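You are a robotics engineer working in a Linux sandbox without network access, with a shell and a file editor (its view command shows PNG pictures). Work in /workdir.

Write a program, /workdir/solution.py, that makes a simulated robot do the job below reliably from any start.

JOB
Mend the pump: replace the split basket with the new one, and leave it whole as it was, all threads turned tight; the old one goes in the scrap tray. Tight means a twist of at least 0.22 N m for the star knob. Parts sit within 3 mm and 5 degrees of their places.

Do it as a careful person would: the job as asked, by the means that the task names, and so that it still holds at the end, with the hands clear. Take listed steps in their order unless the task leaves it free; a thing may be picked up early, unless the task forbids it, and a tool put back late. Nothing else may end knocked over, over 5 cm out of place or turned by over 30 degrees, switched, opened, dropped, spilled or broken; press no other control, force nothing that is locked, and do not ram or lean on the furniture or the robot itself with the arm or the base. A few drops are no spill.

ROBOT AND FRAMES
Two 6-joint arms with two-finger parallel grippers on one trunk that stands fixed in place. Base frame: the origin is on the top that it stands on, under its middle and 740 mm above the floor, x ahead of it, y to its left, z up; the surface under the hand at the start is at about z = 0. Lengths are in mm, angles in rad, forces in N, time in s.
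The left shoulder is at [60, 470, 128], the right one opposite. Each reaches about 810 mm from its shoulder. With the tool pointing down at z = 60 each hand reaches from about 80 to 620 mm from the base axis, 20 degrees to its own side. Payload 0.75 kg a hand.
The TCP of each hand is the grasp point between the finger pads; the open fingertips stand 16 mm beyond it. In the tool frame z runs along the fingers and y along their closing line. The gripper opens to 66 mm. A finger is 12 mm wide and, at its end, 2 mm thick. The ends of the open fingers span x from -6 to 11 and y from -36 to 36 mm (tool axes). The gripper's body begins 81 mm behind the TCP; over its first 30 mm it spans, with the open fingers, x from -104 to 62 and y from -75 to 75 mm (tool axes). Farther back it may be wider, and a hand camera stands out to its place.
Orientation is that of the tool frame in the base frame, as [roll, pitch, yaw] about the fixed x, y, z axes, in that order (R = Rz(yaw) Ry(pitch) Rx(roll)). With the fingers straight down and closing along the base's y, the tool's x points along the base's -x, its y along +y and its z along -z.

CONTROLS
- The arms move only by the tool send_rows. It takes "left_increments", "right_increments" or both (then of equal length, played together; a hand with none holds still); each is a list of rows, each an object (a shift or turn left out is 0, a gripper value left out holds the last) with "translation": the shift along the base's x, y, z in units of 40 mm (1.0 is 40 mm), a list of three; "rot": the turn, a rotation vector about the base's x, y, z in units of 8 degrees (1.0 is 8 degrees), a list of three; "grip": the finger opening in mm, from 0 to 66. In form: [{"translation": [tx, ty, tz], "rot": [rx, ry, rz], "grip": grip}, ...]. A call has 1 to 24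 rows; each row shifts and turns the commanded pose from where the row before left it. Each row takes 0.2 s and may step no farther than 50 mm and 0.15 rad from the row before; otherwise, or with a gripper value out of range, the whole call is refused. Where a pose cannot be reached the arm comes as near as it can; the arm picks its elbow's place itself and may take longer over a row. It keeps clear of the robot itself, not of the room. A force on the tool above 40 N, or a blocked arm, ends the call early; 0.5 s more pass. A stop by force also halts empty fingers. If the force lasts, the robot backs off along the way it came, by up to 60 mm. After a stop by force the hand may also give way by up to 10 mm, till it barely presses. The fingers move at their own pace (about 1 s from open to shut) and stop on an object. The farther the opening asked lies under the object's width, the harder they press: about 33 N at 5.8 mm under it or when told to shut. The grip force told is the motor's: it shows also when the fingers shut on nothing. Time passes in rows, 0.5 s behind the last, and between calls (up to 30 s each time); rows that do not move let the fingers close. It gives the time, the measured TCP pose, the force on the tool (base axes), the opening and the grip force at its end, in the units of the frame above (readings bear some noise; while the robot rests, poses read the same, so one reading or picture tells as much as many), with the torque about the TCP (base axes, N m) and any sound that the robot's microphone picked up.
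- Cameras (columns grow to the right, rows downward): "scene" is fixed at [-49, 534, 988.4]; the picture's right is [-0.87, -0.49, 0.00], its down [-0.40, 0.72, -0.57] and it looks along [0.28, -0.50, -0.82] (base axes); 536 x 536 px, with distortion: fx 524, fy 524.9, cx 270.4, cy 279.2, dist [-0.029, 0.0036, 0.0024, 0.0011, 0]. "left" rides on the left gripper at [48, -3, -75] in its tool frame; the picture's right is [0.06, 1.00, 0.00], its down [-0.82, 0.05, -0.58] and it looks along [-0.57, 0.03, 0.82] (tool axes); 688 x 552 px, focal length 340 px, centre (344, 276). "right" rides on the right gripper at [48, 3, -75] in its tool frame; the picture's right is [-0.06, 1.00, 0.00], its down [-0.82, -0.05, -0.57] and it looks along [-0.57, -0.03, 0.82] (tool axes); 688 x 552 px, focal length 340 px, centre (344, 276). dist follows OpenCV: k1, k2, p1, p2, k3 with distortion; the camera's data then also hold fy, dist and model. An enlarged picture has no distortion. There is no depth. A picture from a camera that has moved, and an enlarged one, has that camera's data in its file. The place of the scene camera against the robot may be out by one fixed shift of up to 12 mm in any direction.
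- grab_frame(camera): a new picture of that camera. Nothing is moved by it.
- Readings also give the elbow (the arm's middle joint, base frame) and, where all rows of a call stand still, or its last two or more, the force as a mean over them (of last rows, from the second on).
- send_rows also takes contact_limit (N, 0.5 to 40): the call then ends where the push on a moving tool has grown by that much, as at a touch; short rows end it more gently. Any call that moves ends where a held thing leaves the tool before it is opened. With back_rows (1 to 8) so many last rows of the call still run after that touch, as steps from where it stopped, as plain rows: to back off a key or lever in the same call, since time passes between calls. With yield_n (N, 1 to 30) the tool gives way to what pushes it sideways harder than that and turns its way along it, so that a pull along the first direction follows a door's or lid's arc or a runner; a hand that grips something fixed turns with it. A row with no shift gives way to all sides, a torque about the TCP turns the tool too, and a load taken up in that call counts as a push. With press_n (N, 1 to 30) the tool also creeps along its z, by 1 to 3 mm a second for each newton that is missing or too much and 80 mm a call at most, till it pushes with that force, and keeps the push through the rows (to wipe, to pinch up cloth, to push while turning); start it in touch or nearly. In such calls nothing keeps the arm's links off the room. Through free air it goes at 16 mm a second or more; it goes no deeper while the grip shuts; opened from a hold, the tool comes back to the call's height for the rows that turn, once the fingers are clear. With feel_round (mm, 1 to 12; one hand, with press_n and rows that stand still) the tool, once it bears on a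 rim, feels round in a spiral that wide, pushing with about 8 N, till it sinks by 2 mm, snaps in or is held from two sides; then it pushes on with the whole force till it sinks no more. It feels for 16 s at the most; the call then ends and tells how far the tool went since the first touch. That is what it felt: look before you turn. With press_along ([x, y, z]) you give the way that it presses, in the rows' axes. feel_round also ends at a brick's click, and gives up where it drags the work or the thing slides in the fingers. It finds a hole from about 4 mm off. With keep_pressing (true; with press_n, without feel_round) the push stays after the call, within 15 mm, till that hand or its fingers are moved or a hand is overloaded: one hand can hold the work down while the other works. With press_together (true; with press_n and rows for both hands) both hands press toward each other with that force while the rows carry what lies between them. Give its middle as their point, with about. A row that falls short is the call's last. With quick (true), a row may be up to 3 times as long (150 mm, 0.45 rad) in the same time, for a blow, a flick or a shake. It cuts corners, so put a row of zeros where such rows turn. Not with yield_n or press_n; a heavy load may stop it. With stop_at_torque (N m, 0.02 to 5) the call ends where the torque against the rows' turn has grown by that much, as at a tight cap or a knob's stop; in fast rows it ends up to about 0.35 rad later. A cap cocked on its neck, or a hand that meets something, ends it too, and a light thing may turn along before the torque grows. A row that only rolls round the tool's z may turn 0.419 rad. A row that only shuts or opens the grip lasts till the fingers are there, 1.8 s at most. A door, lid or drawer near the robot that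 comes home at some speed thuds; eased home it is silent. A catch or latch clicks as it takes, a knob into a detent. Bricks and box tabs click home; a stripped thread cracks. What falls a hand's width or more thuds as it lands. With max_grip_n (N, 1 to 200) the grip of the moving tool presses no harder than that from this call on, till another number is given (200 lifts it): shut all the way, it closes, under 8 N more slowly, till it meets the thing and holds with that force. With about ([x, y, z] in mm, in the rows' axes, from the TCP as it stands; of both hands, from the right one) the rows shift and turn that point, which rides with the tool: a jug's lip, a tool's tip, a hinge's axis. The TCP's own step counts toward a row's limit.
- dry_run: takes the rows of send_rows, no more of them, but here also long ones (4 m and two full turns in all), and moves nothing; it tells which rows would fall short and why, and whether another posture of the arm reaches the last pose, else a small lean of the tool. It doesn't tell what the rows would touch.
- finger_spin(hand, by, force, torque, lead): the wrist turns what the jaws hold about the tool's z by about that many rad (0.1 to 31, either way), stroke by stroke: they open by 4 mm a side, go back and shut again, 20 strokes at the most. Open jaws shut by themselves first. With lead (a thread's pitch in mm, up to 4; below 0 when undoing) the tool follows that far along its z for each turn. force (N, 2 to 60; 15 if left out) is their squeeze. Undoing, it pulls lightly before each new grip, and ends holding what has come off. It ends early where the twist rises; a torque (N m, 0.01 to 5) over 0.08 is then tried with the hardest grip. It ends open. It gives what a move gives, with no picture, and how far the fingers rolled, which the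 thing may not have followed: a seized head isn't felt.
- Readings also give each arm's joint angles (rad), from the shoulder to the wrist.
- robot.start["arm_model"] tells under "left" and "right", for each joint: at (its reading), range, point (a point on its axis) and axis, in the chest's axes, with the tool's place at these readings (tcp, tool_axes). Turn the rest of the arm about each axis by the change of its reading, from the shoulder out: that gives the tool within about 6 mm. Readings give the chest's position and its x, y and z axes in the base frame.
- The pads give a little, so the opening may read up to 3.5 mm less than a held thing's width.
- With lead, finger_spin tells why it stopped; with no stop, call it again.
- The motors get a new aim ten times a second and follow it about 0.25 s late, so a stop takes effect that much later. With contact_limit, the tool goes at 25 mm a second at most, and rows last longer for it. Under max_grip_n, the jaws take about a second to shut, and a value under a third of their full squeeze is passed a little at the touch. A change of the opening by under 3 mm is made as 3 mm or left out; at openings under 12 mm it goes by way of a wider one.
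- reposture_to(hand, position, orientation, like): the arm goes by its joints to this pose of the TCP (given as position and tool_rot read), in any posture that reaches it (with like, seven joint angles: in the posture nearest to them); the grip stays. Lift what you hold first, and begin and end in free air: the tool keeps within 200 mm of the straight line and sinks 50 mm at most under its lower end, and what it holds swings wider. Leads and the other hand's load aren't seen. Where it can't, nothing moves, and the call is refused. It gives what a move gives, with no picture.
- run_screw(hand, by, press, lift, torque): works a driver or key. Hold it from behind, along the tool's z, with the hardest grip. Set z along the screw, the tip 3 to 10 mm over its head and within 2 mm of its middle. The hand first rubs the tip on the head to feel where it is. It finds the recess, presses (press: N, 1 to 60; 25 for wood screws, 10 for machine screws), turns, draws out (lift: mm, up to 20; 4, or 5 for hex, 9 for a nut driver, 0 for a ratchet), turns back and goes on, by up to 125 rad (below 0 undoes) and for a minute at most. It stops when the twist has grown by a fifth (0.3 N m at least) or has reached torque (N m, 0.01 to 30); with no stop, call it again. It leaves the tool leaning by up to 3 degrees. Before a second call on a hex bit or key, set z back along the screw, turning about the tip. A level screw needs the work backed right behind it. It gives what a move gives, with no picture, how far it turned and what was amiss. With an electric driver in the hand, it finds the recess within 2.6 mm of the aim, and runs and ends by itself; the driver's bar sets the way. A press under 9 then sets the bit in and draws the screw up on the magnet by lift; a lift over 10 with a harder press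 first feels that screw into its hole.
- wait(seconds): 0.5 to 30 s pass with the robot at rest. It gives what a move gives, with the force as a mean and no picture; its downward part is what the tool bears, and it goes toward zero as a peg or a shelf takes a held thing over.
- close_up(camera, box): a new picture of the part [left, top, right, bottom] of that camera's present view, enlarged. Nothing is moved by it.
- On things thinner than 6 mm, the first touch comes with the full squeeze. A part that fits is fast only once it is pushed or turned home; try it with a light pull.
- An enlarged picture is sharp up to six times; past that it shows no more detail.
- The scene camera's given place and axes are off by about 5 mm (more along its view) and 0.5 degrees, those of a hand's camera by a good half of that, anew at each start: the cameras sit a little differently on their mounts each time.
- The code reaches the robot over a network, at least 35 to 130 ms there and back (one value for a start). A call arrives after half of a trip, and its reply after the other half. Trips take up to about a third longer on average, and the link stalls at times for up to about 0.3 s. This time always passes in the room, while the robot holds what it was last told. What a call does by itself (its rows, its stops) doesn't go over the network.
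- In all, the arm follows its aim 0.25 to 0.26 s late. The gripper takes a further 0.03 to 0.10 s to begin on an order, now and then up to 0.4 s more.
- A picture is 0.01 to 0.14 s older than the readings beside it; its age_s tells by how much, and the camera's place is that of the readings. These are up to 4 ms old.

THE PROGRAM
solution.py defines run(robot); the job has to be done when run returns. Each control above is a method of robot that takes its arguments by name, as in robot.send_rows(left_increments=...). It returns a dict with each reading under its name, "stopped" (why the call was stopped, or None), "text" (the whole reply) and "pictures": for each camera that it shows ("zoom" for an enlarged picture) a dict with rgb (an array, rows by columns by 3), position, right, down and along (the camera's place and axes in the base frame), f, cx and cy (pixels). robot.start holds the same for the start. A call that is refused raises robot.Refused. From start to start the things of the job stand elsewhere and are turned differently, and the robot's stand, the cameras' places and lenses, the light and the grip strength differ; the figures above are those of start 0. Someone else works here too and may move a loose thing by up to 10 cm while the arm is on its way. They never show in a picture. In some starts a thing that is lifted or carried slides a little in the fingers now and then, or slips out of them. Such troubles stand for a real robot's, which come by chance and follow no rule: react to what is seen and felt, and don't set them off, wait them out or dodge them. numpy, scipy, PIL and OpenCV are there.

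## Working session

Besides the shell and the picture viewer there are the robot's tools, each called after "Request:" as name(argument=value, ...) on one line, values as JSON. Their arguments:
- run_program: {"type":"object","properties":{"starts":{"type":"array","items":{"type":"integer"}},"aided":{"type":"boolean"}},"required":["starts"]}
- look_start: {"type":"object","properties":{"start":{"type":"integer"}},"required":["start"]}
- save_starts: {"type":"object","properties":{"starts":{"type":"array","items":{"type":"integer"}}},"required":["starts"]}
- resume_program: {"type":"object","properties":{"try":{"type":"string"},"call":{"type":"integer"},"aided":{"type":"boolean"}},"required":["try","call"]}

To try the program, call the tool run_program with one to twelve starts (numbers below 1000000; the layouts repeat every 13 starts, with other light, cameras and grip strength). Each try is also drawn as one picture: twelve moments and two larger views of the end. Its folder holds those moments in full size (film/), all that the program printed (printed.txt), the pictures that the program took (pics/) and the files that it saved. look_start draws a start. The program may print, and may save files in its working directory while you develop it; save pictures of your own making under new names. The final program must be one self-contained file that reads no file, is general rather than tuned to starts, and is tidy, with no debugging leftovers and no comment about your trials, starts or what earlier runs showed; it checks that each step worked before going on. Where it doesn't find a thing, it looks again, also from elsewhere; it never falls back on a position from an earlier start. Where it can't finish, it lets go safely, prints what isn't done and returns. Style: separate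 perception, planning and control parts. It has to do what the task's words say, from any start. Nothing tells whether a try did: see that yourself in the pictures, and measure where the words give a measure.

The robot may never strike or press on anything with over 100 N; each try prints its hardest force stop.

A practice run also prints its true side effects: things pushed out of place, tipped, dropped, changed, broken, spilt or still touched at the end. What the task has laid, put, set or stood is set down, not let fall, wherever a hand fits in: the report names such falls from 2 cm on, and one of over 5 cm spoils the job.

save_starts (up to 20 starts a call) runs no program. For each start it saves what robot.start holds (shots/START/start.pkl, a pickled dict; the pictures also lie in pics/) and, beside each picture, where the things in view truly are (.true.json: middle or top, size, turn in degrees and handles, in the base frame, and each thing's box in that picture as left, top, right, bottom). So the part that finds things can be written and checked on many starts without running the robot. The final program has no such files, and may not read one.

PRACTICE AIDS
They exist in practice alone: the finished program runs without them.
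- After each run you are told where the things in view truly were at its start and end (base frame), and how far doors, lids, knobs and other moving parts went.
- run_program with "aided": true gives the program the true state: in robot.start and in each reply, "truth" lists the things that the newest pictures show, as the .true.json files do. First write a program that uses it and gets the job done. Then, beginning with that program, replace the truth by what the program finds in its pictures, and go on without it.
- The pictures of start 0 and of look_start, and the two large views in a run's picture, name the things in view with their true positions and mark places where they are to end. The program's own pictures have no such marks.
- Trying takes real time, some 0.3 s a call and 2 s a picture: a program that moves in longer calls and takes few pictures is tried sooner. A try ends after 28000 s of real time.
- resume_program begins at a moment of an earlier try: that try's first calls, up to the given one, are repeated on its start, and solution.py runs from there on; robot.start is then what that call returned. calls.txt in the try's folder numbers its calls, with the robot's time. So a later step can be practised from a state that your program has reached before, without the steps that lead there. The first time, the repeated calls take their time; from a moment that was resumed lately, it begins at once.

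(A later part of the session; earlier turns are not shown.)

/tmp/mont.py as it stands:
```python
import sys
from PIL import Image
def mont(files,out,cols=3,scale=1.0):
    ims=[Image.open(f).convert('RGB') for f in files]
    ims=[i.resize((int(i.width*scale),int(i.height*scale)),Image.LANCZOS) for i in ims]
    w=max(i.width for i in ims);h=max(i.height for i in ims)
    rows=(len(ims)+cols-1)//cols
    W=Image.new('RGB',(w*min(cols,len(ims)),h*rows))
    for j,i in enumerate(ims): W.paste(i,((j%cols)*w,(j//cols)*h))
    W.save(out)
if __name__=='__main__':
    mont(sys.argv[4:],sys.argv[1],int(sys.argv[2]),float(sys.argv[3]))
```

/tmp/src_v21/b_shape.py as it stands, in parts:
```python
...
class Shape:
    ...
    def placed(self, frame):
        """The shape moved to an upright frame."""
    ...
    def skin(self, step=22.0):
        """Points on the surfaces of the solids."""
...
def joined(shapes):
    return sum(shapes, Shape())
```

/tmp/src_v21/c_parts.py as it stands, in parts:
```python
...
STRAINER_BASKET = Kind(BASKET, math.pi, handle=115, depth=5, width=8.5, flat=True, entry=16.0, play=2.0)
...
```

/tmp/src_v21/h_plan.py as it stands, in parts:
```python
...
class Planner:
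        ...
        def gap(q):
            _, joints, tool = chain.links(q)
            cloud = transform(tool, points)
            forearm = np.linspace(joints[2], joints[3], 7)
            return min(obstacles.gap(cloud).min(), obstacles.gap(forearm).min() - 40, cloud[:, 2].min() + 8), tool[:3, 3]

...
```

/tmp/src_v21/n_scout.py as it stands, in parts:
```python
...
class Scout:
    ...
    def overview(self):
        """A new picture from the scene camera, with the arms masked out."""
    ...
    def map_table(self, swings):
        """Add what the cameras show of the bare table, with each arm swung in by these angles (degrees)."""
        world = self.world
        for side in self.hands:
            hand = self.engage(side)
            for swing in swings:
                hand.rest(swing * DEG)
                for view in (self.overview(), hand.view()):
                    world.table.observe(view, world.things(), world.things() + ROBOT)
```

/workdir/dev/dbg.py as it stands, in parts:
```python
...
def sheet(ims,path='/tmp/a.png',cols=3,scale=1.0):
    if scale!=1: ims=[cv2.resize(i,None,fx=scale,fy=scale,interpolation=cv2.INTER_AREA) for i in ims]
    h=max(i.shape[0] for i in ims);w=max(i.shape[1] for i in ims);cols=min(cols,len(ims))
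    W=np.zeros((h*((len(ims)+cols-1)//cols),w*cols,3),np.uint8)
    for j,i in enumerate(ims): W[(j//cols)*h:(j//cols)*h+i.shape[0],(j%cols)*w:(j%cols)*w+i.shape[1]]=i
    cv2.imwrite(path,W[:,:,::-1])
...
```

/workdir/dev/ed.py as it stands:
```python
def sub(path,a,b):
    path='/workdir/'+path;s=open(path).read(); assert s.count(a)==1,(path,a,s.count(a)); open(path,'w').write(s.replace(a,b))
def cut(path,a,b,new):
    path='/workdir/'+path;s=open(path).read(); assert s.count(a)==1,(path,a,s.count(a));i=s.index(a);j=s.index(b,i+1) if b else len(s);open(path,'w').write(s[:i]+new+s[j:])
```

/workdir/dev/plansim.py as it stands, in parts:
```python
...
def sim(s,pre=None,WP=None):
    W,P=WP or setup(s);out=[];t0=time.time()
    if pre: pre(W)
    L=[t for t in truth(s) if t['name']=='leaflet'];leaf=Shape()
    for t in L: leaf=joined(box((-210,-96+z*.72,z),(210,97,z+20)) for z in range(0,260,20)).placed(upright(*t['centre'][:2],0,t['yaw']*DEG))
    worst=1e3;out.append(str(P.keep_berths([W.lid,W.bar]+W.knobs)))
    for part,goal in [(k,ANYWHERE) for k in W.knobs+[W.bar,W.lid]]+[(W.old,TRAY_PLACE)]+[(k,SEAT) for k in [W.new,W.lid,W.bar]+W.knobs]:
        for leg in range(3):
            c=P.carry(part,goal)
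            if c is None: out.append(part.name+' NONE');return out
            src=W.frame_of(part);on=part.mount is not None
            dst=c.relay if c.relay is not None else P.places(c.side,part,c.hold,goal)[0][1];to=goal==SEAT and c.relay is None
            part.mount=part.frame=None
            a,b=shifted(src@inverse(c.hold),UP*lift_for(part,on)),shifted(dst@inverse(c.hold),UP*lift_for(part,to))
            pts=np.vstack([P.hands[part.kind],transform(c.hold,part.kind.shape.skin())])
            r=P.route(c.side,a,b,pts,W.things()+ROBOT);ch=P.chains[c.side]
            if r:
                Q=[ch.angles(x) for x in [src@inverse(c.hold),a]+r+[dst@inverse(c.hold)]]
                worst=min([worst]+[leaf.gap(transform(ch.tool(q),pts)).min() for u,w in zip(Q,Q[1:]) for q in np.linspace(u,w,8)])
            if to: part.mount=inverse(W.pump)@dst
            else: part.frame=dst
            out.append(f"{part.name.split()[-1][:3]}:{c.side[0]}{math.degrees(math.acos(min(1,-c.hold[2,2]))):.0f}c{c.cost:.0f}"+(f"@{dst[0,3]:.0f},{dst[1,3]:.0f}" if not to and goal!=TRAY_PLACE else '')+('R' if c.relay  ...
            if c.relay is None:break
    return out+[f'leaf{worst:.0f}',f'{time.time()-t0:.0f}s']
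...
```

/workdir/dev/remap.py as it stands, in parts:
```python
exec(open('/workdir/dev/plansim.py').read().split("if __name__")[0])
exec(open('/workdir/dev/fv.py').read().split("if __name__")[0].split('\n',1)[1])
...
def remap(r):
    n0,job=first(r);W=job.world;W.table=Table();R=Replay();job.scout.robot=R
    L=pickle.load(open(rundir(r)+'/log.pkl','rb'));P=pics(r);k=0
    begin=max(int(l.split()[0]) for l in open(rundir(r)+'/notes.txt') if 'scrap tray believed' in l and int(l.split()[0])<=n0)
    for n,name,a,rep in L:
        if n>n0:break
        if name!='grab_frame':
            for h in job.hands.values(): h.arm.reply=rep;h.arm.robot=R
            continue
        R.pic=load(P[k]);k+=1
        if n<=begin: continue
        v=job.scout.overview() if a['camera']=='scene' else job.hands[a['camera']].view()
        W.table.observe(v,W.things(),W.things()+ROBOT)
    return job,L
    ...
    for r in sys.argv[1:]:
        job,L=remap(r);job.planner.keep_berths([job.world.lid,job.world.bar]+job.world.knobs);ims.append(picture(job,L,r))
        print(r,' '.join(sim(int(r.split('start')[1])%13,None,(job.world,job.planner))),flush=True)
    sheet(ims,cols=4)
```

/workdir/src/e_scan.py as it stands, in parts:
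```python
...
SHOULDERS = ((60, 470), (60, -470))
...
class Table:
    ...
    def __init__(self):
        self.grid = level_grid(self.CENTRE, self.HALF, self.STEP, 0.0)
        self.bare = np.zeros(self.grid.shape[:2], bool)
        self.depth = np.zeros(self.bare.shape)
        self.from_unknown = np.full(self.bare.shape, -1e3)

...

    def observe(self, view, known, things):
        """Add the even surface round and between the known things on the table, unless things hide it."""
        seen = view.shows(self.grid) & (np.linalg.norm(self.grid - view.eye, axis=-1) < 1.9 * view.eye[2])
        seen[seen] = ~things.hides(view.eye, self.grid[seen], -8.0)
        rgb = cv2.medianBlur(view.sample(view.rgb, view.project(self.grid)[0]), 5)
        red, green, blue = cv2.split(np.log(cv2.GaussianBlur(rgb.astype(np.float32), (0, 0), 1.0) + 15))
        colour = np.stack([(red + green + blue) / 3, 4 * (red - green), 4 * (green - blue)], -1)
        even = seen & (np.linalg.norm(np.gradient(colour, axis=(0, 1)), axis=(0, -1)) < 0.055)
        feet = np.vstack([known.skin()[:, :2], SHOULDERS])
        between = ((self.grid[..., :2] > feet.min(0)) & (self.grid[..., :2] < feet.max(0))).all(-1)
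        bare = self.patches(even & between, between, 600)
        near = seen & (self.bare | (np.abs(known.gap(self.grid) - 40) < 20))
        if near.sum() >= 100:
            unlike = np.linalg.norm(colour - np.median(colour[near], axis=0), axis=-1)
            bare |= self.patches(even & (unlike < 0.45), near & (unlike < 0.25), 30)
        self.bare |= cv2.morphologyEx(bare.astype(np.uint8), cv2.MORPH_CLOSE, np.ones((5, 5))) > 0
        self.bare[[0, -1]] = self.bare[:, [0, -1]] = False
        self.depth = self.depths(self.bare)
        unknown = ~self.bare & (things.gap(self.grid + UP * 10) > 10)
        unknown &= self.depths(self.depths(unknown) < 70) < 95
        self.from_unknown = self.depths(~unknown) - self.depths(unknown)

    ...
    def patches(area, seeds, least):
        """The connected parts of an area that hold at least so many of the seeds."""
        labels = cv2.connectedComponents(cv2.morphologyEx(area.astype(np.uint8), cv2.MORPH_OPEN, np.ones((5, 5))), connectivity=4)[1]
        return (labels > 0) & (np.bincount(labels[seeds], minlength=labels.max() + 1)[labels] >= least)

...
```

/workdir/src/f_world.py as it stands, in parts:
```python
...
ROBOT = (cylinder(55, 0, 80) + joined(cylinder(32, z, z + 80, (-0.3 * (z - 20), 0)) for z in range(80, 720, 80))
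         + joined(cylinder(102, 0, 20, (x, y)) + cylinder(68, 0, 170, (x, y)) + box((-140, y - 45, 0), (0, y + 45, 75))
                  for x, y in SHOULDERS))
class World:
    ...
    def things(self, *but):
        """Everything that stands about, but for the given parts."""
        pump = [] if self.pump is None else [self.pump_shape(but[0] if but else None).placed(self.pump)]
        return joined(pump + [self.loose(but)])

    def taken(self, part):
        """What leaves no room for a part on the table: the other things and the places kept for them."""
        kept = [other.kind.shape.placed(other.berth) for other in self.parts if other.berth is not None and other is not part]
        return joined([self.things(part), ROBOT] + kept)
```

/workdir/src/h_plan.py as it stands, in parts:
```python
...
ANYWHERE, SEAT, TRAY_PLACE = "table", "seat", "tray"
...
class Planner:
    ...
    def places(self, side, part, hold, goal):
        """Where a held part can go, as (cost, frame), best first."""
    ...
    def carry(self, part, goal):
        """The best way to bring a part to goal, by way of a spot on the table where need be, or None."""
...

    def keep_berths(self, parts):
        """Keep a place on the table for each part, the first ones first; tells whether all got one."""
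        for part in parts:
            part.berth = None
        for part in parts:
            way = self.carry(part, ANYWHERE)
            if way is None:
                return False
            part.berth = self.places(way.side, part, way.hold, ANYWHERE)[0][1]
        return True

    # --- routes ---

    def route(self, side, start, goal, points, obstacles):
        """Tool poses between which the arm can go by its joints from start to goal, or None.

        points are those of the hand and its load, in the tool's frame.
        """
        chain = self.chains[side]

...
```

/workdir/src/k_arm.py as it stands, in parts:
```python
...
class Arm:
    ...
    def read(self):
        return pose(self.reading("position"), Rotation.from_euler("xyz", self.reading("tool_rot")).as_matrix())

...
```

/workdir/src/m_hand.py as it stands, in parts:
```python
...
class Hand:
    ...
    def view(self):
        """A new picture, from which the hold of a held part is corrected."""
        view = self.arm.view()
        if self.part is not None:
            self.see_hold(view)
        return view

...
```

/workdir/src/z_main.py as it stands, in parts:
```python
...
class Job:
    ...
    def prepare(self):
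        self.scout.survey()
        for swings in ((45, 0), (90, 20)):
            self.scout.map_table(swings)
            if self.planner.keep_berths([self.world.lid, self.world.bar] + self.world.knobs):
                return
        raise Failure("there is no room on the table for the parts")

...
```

View /tmp/a.png

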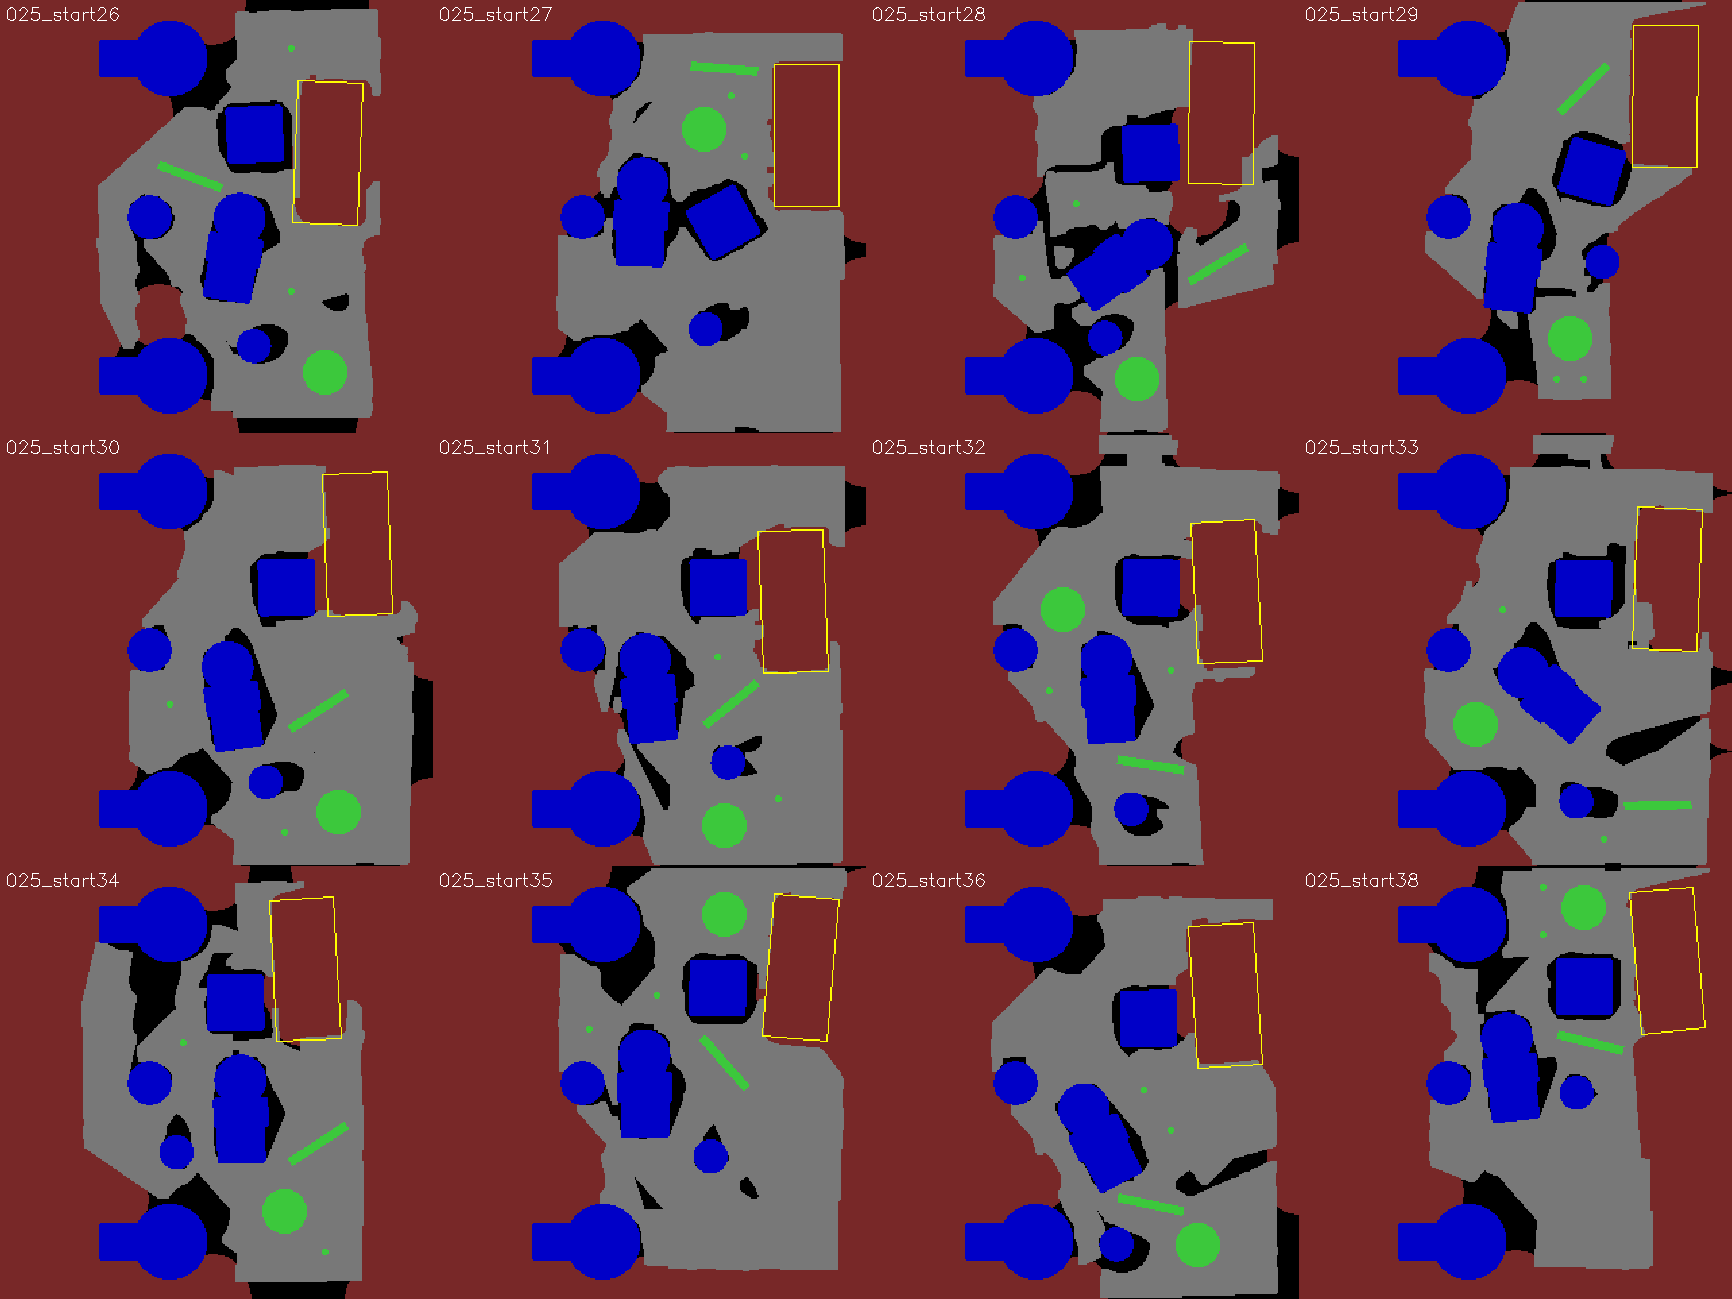

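```bash
cd /workdir; cat > /tmp/e1.py <<'E'
exec(open('/workdir/dev/ed.py').read())
cut('src/e_scan.py','        feet = np.vstack(','        self.bare |= cv2.morph','''        feet = np.vstack([known.skin()[:, :2], SHOULDERS])
        sure = self.bare | ((self.grid[..., :2] > feet.min(0)) & (self.grid[..., :2] < feet.max(0))).all(-1)
        near, bare = sure | (known.gap(self.grid) < 60), np.zeros_like(even)
        for sample in self.patches(even, sure, 500):
            unlike = np.linalg.norm(colour - np.median(colour[sample & sure], axis=0), axis=-1)
            bare |= np.any([bare] + self.patches(even & (unlike < 0.45), near & (unlike < 0.25), 30), axis=0)
''')
sub('src/e_scan.py','''        return (labels > 0) & (np.bincount(labels[seeds], minlength=labels.max() + 1)[labels] >= least)''','''        return [labels == label for label in np.flatnonzero(np.bincount(labels[seeds]) >= least) if label > 0]''')
cut('src/h_plan.py','    def keep_berths(self, parts):','    # --- routes','''    def keep_berths(self):
        """Keep places on the table for the baskets that change hands and for the parts that come off; tells whether all got one."""
        world = self.world
        for part in world.parts:
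            part.berth = None
        for part, goal in [(world.old, TRAY_PLACE), (world.new, SEAT)] + [(part, ANYWHERE) for part in [world.lid, world.bar] + world.knobs]:
            way = self.carry(part, goal)
            if way is None:
                return False
            part.berth = self.places(way.side, part, way.hold, goal)[0][1] if goal == ANYWHERE else way.relay
        return True

''')
sub('src/z_main.py','self.planner.keep_berths([self.world.lid, self.world.bar] + self.world.knobs)','self.planner.keep_berths()')
cut('src/f_world.py','    def taken(self, part):',None,'''    def taken(self, part):
        """What leaves no room for a part on the table: the other things and the places kept for them; the baskets take turns."""
        others = [other for other in self.parts if other is not part and {other.kind, part.kind} != {STRAINER_BASKET}]
        return joined([self.things(part), ROBOT] + [other.kind.shape.placed(other.berth) for other in others if other.berth is not None])
''')
sub('dev/plansim.py','P.keep_berths([W.lid,W.bar]+W.knobs)','P.keep_berths()')
sub('dev/remap.py','job.planner.keep_berths([job.world.lid,job.world.bar]+job.world.knobs)','job.planner.keep_berths()')
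sub('dev/remap.py','sheet(ims,cols=4)',"sheet(ims,os.environ.get('OUT','/tmp/a.png'),cols=3)")
E
python /tmp/e1.py; export OMP_NUM_THREADS=1; (OUT=/tmp/b.png python dev/remap.py 025_start{26,27,28,29,30,31} > /tmp/o1 &  OUT=/tmp/c.png python dev/remap.py 025_start{32,33,34,35,36,38} > /tmp/o2; wait); cat /tmp/o1 /tmp/o2; python tools/mont.py /tmp/a.png 1 1 /tmp/b.png /tmp/c.png
```

```text
025_start26 True kno:r20c43@420,-220/2 kno:l2c12@420,500/3 bar:l20c28@120,120/4 lid:r20c18@520,-460/2 bas:l28c25/2 bas:r20c25/2 lid:r20c18/2 bar:l16c31/4 kno:r20c45/2 kno:l4c12/2 leaf36 25s
025_start27 True kno:l0c0@440,360/2 kno:l0c4@480,180/3 bar:l0c10@420,440/2 lid:l0c2@360,260/3 bas:l24c20/3 bas:r0c78@20,-140R/2 bas:l24c48/2 lid:l0c2/3 bar:l0c16/2 kno:l0c0/2 kno:l0c5/3 leaf1000 17s
025_start28 True kno:r6c20@360,-540/2 kno:r20c40@560,-540/2 bar:r24c33@600,-180/2 lid:r20c18@620,-380/2 bas:r16c70R/3 bas:l0c7/1 bas:r20c31/3 lid:r20c18/2 bar:r24c33/2 kno:r8c21/2 kno:r20c40/2 leaf72 14s
025_start29 True kno:r2c19@420,-480/3 kno:r0c3@340,-480/2 bar:l24c37@400,380/2 lid:r8c8@360,-360/2 bas:l28c23/2 bas:r12c18/2 lid:r8c8/2 bar:l24c42/2 kno:r8c26/3 kno:r0c6/2 leaf64 18s
025_start30 True kno:r8c24@400,-540/2 kno:r0c0@60,-160/2 bar:r0c3@500,-180/3 lid:r4c6@560,-480/2 bas:l28c26/2 bas:r8c19/3 lid:r4c6/2 bar:r0c3/3 kno:r8c23/2 kno:r0c0/2 leaf79 12s
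025_start31 True kno:r6c21@400,-20/2 kno:r0c0@580,-440/2 bar:r0c4@440,-160/3 lid:r8c8@420,-520/3 bas:l24c18/2 bas:r12c19/2 lid:r8c8/2 bar:r0c4/3 kno:r8c21/2 kno:r0c0/2 leaf1000 13s
025_start32 True kno:r18c41@460,-60/3 kno:r0c3@100,-120/2 bar:r8c23@400,-340/4 lid:r16c14@140,120/2 bas:l28c26/2 bas:r20c25/3 lid:r16c14/2 bar:r4c19/3 kno:r20c46/3 kno:r0c5/2 leaf1000 25s
025_start33 True kno:l14c33@160,120/2 kno:r0c5@460,-560/2 bar:r0c2@620,-460/2 lid:r0c0@80,-220/3 bas:l32c41/2 bas:r0c15/3 lid:r0c0/3 bar:r0c4/2 kno:l16c37/2 kno:r0c0/2 leaf1000 15s
025_start34 True kno:l22c49@100,120/2 kno:r6c19@520,-500/3 bar:r24c33@500,-180/3 lid:r24c26@400,-380/2 bas:l24c20/2 bas:r24c33/3 lid:r24c30/2 bar:r24c35/3 kno:l24c58/2 kno:r8c20/3 leaf75 34s
025_start35 True kno:l0c0@20,160/4 kno:l0c3@220,260/4 bar:l0c4@420,60/3 lid:l0c2@420,500/2 bas:l0c3/2 bas:r32c50/3 lid:l0c2/3 bar:l0c4/3 kno:l0c0/5 kno:l0c7/4 leaf1000 22s
025_start36 True kno:r2c14@460,-140/2 kno:r0c2@380,-20/3 bar:r0c3@400,-360/3 lid:r0c0@540,-480/2 bas:l32c34/2 bas:r0c9/3 lid:r0c0/2 bar:r0c4/3 kno:r4c14/2 kno:r0c3/4 leaf97 19s
025_start38 True kno:l0c1@500,440/3 kno:l0c6@280,440/2 bar:l0c5@420,120/3 lid:l0c1@400,520/2 bas:l0c3/3 bas:r12c82@40,-160R/3 bas:l32c52/2 lid:l0c1/3 bar:l0c6/2 kno:l0c2/3 kno:l0c11/2 leaf1000 19s
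```

View /tmp/a.png

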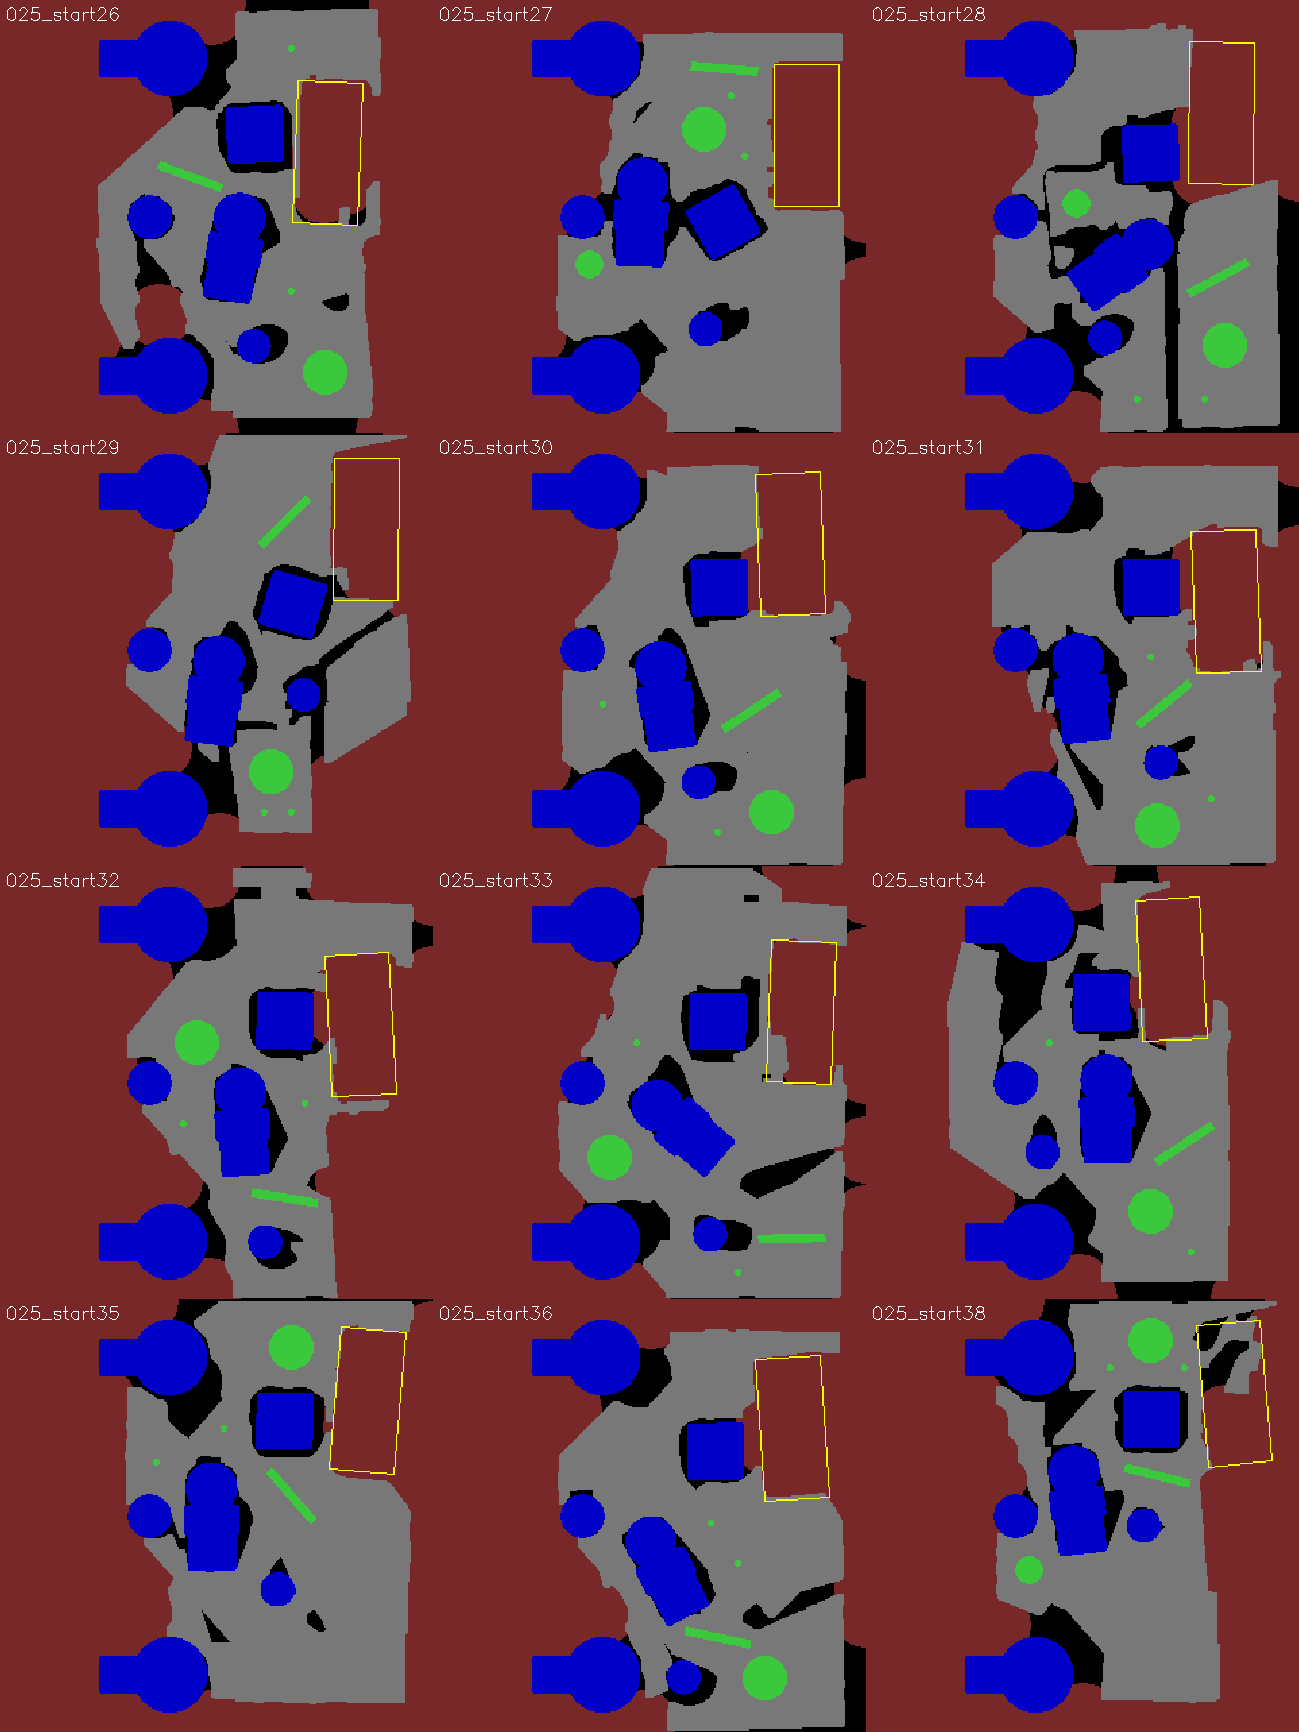

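```bash
cd /workdir; cat > /tmp/e1.py <<'E'
exec(open('/workdir/dev/ed.py').read())
sub('src/e_scan.py','''        self.bare |= cv2.morphologyEx(bare.astype(np.uint8), cv2.MORPH_CLOSE, np.ones((5, 5))) > 0
''','''        bare = cv2.morphologyEx(bare.astype(np.uint8), cv2.MORPH_CLOSE, np.ones((5, 5))) > 0
        self.votes += np.where(bare, 1.0, np.where(even, -0.25, -0.7) * seen) * weight
        self.bare = self.votes > 0
''')
sub('src/e_scan.py','def observe(self, view, known, things):','def observe(self, view, weight, known, things):')
sub('src/e_scan.py','''        self.depth = np.zeros(self.bare.shape)
''','''        self.votes, self.depth = np.zeros(self.bare.shape), np.zeros(self.bare.shape)
''')
sub('src/n_scout.py','''                for view in (self.overview(), hand.view()):
                    world.table.observe(view, world''','''                for view, weight in ((self.overview(), 0.3), (hand.view(), 1.0)):
                    world.table.observe(view, weight, world''')
sub('dev/remap.py',"W.table.observe(v,W","W.table.observe(v,.3 if a['camera']=='scene' else 1,W")
sub('dev/plansim.py',"W.table.observe(v,W","W.table.observe(v,1,W")
sub('dev/remap.py',"        print(r,","        if not os.environ.get('FAST'): print(r,")
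E
python /tmp/e1.py; export OMP_NUM_THREADS=1 FAST=1; time (OUT=/tmp/b.png python dev/remap.py 025_start{26,27,28,29,30,31} > /tmp/o1 &  OUT=/tmp/c.png python dev/remap.py 025_start{32,33,34,35,36,38} > /tmp/o2; wait); cat /tmp/o1 /tmp/o2; python tools/mont.py /tmp/a.png 1 0.85 /tmp/b.png /tmp/c.png
```

```text
Traceback (most recent call last):
  File "/workdir/dev/remap.py", line 1, in <module>
    exec(open('/workdir/dev/plansim.py').read().split("if __name__")[0])
    ~~~~^^^^^^^^^^^^^^^^^^^^^^^^^^^^^^^^^^^^^^^^^^^^^^^^^^^^^^^^^^^^^^^^
  File "<string>", line 1, in <module>
  File "<string>", line 3, in <module>
  File "/workdir/dev/dbg.py", line 28, in <module>
    if os.path.exists('/tmp/a.png'): os.remove('/tmp/a.png')
                                     ~~~~~~~~~^^^^^^^^^^^^^^
FileNotFoundError: [Errno 2] No such file or directory: '/tmp/a.png'

real	0m51.058s
user	0m50.586s
sys	0m0.341s
```

View /tmp/a.png

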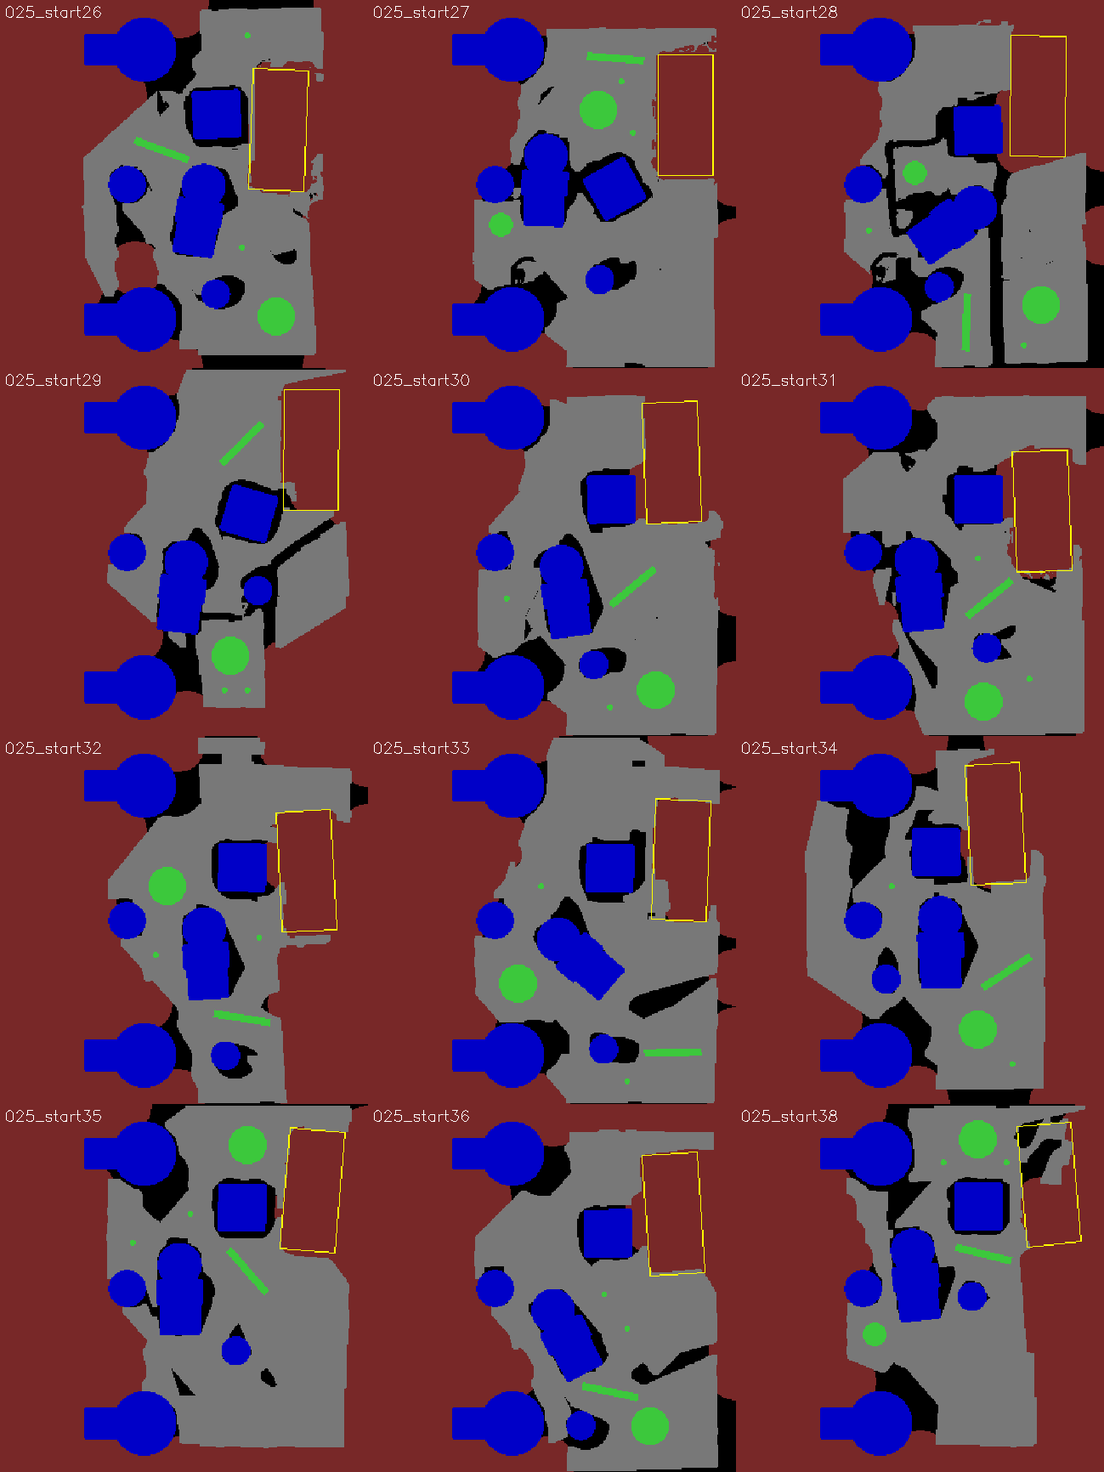

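```bash
cd /workdir; cat > /tmp/e1.py <<'E'
exec(open('/workdir/dev/ed.py').read())
sub('src/e_scan.py','''        bare = cv2.morphologyEx(bare.astype(np.uint8), cv2.MORPH_CLOSE, np.ones((5, 5))) > 0
''','')
sub('src/e_scan.py','''        self.bare = self.votes > 0
''','''        self.bare = cv2.morphologyEx((self.votes > 0).astype(np.uint8), cv2.MORPH_CLOSE, np.ones((5, 5))) > 0
''')
sub('dev/dbg.py',"if os.path.exists('/tmp/a.png'): os.remove('/tmp/a.png')","with suppress(OSError): os.remove('/tmp/a.png')")
E
python /tmp/e1.py; export OMP_NUM_THREADS=1 FAST=1; time (OUT=/tmp/b.png python dev/remap.py 025_start{26,27,28,29,30,31} > /tmp/o1 &  OUT=/tmp/c.png python dev/remap.py 025_start{32,33,34,35,36,38} > /tmp/o2; wait); cat /tmp/o1 /tmp/o2; python tools/mont.py /tmp/a.png 1 0.85 /tmp/b.png /tmp/c.png
```

```text
real	0m59.201s
user	1m39.636s
sys	0m0.584s
```

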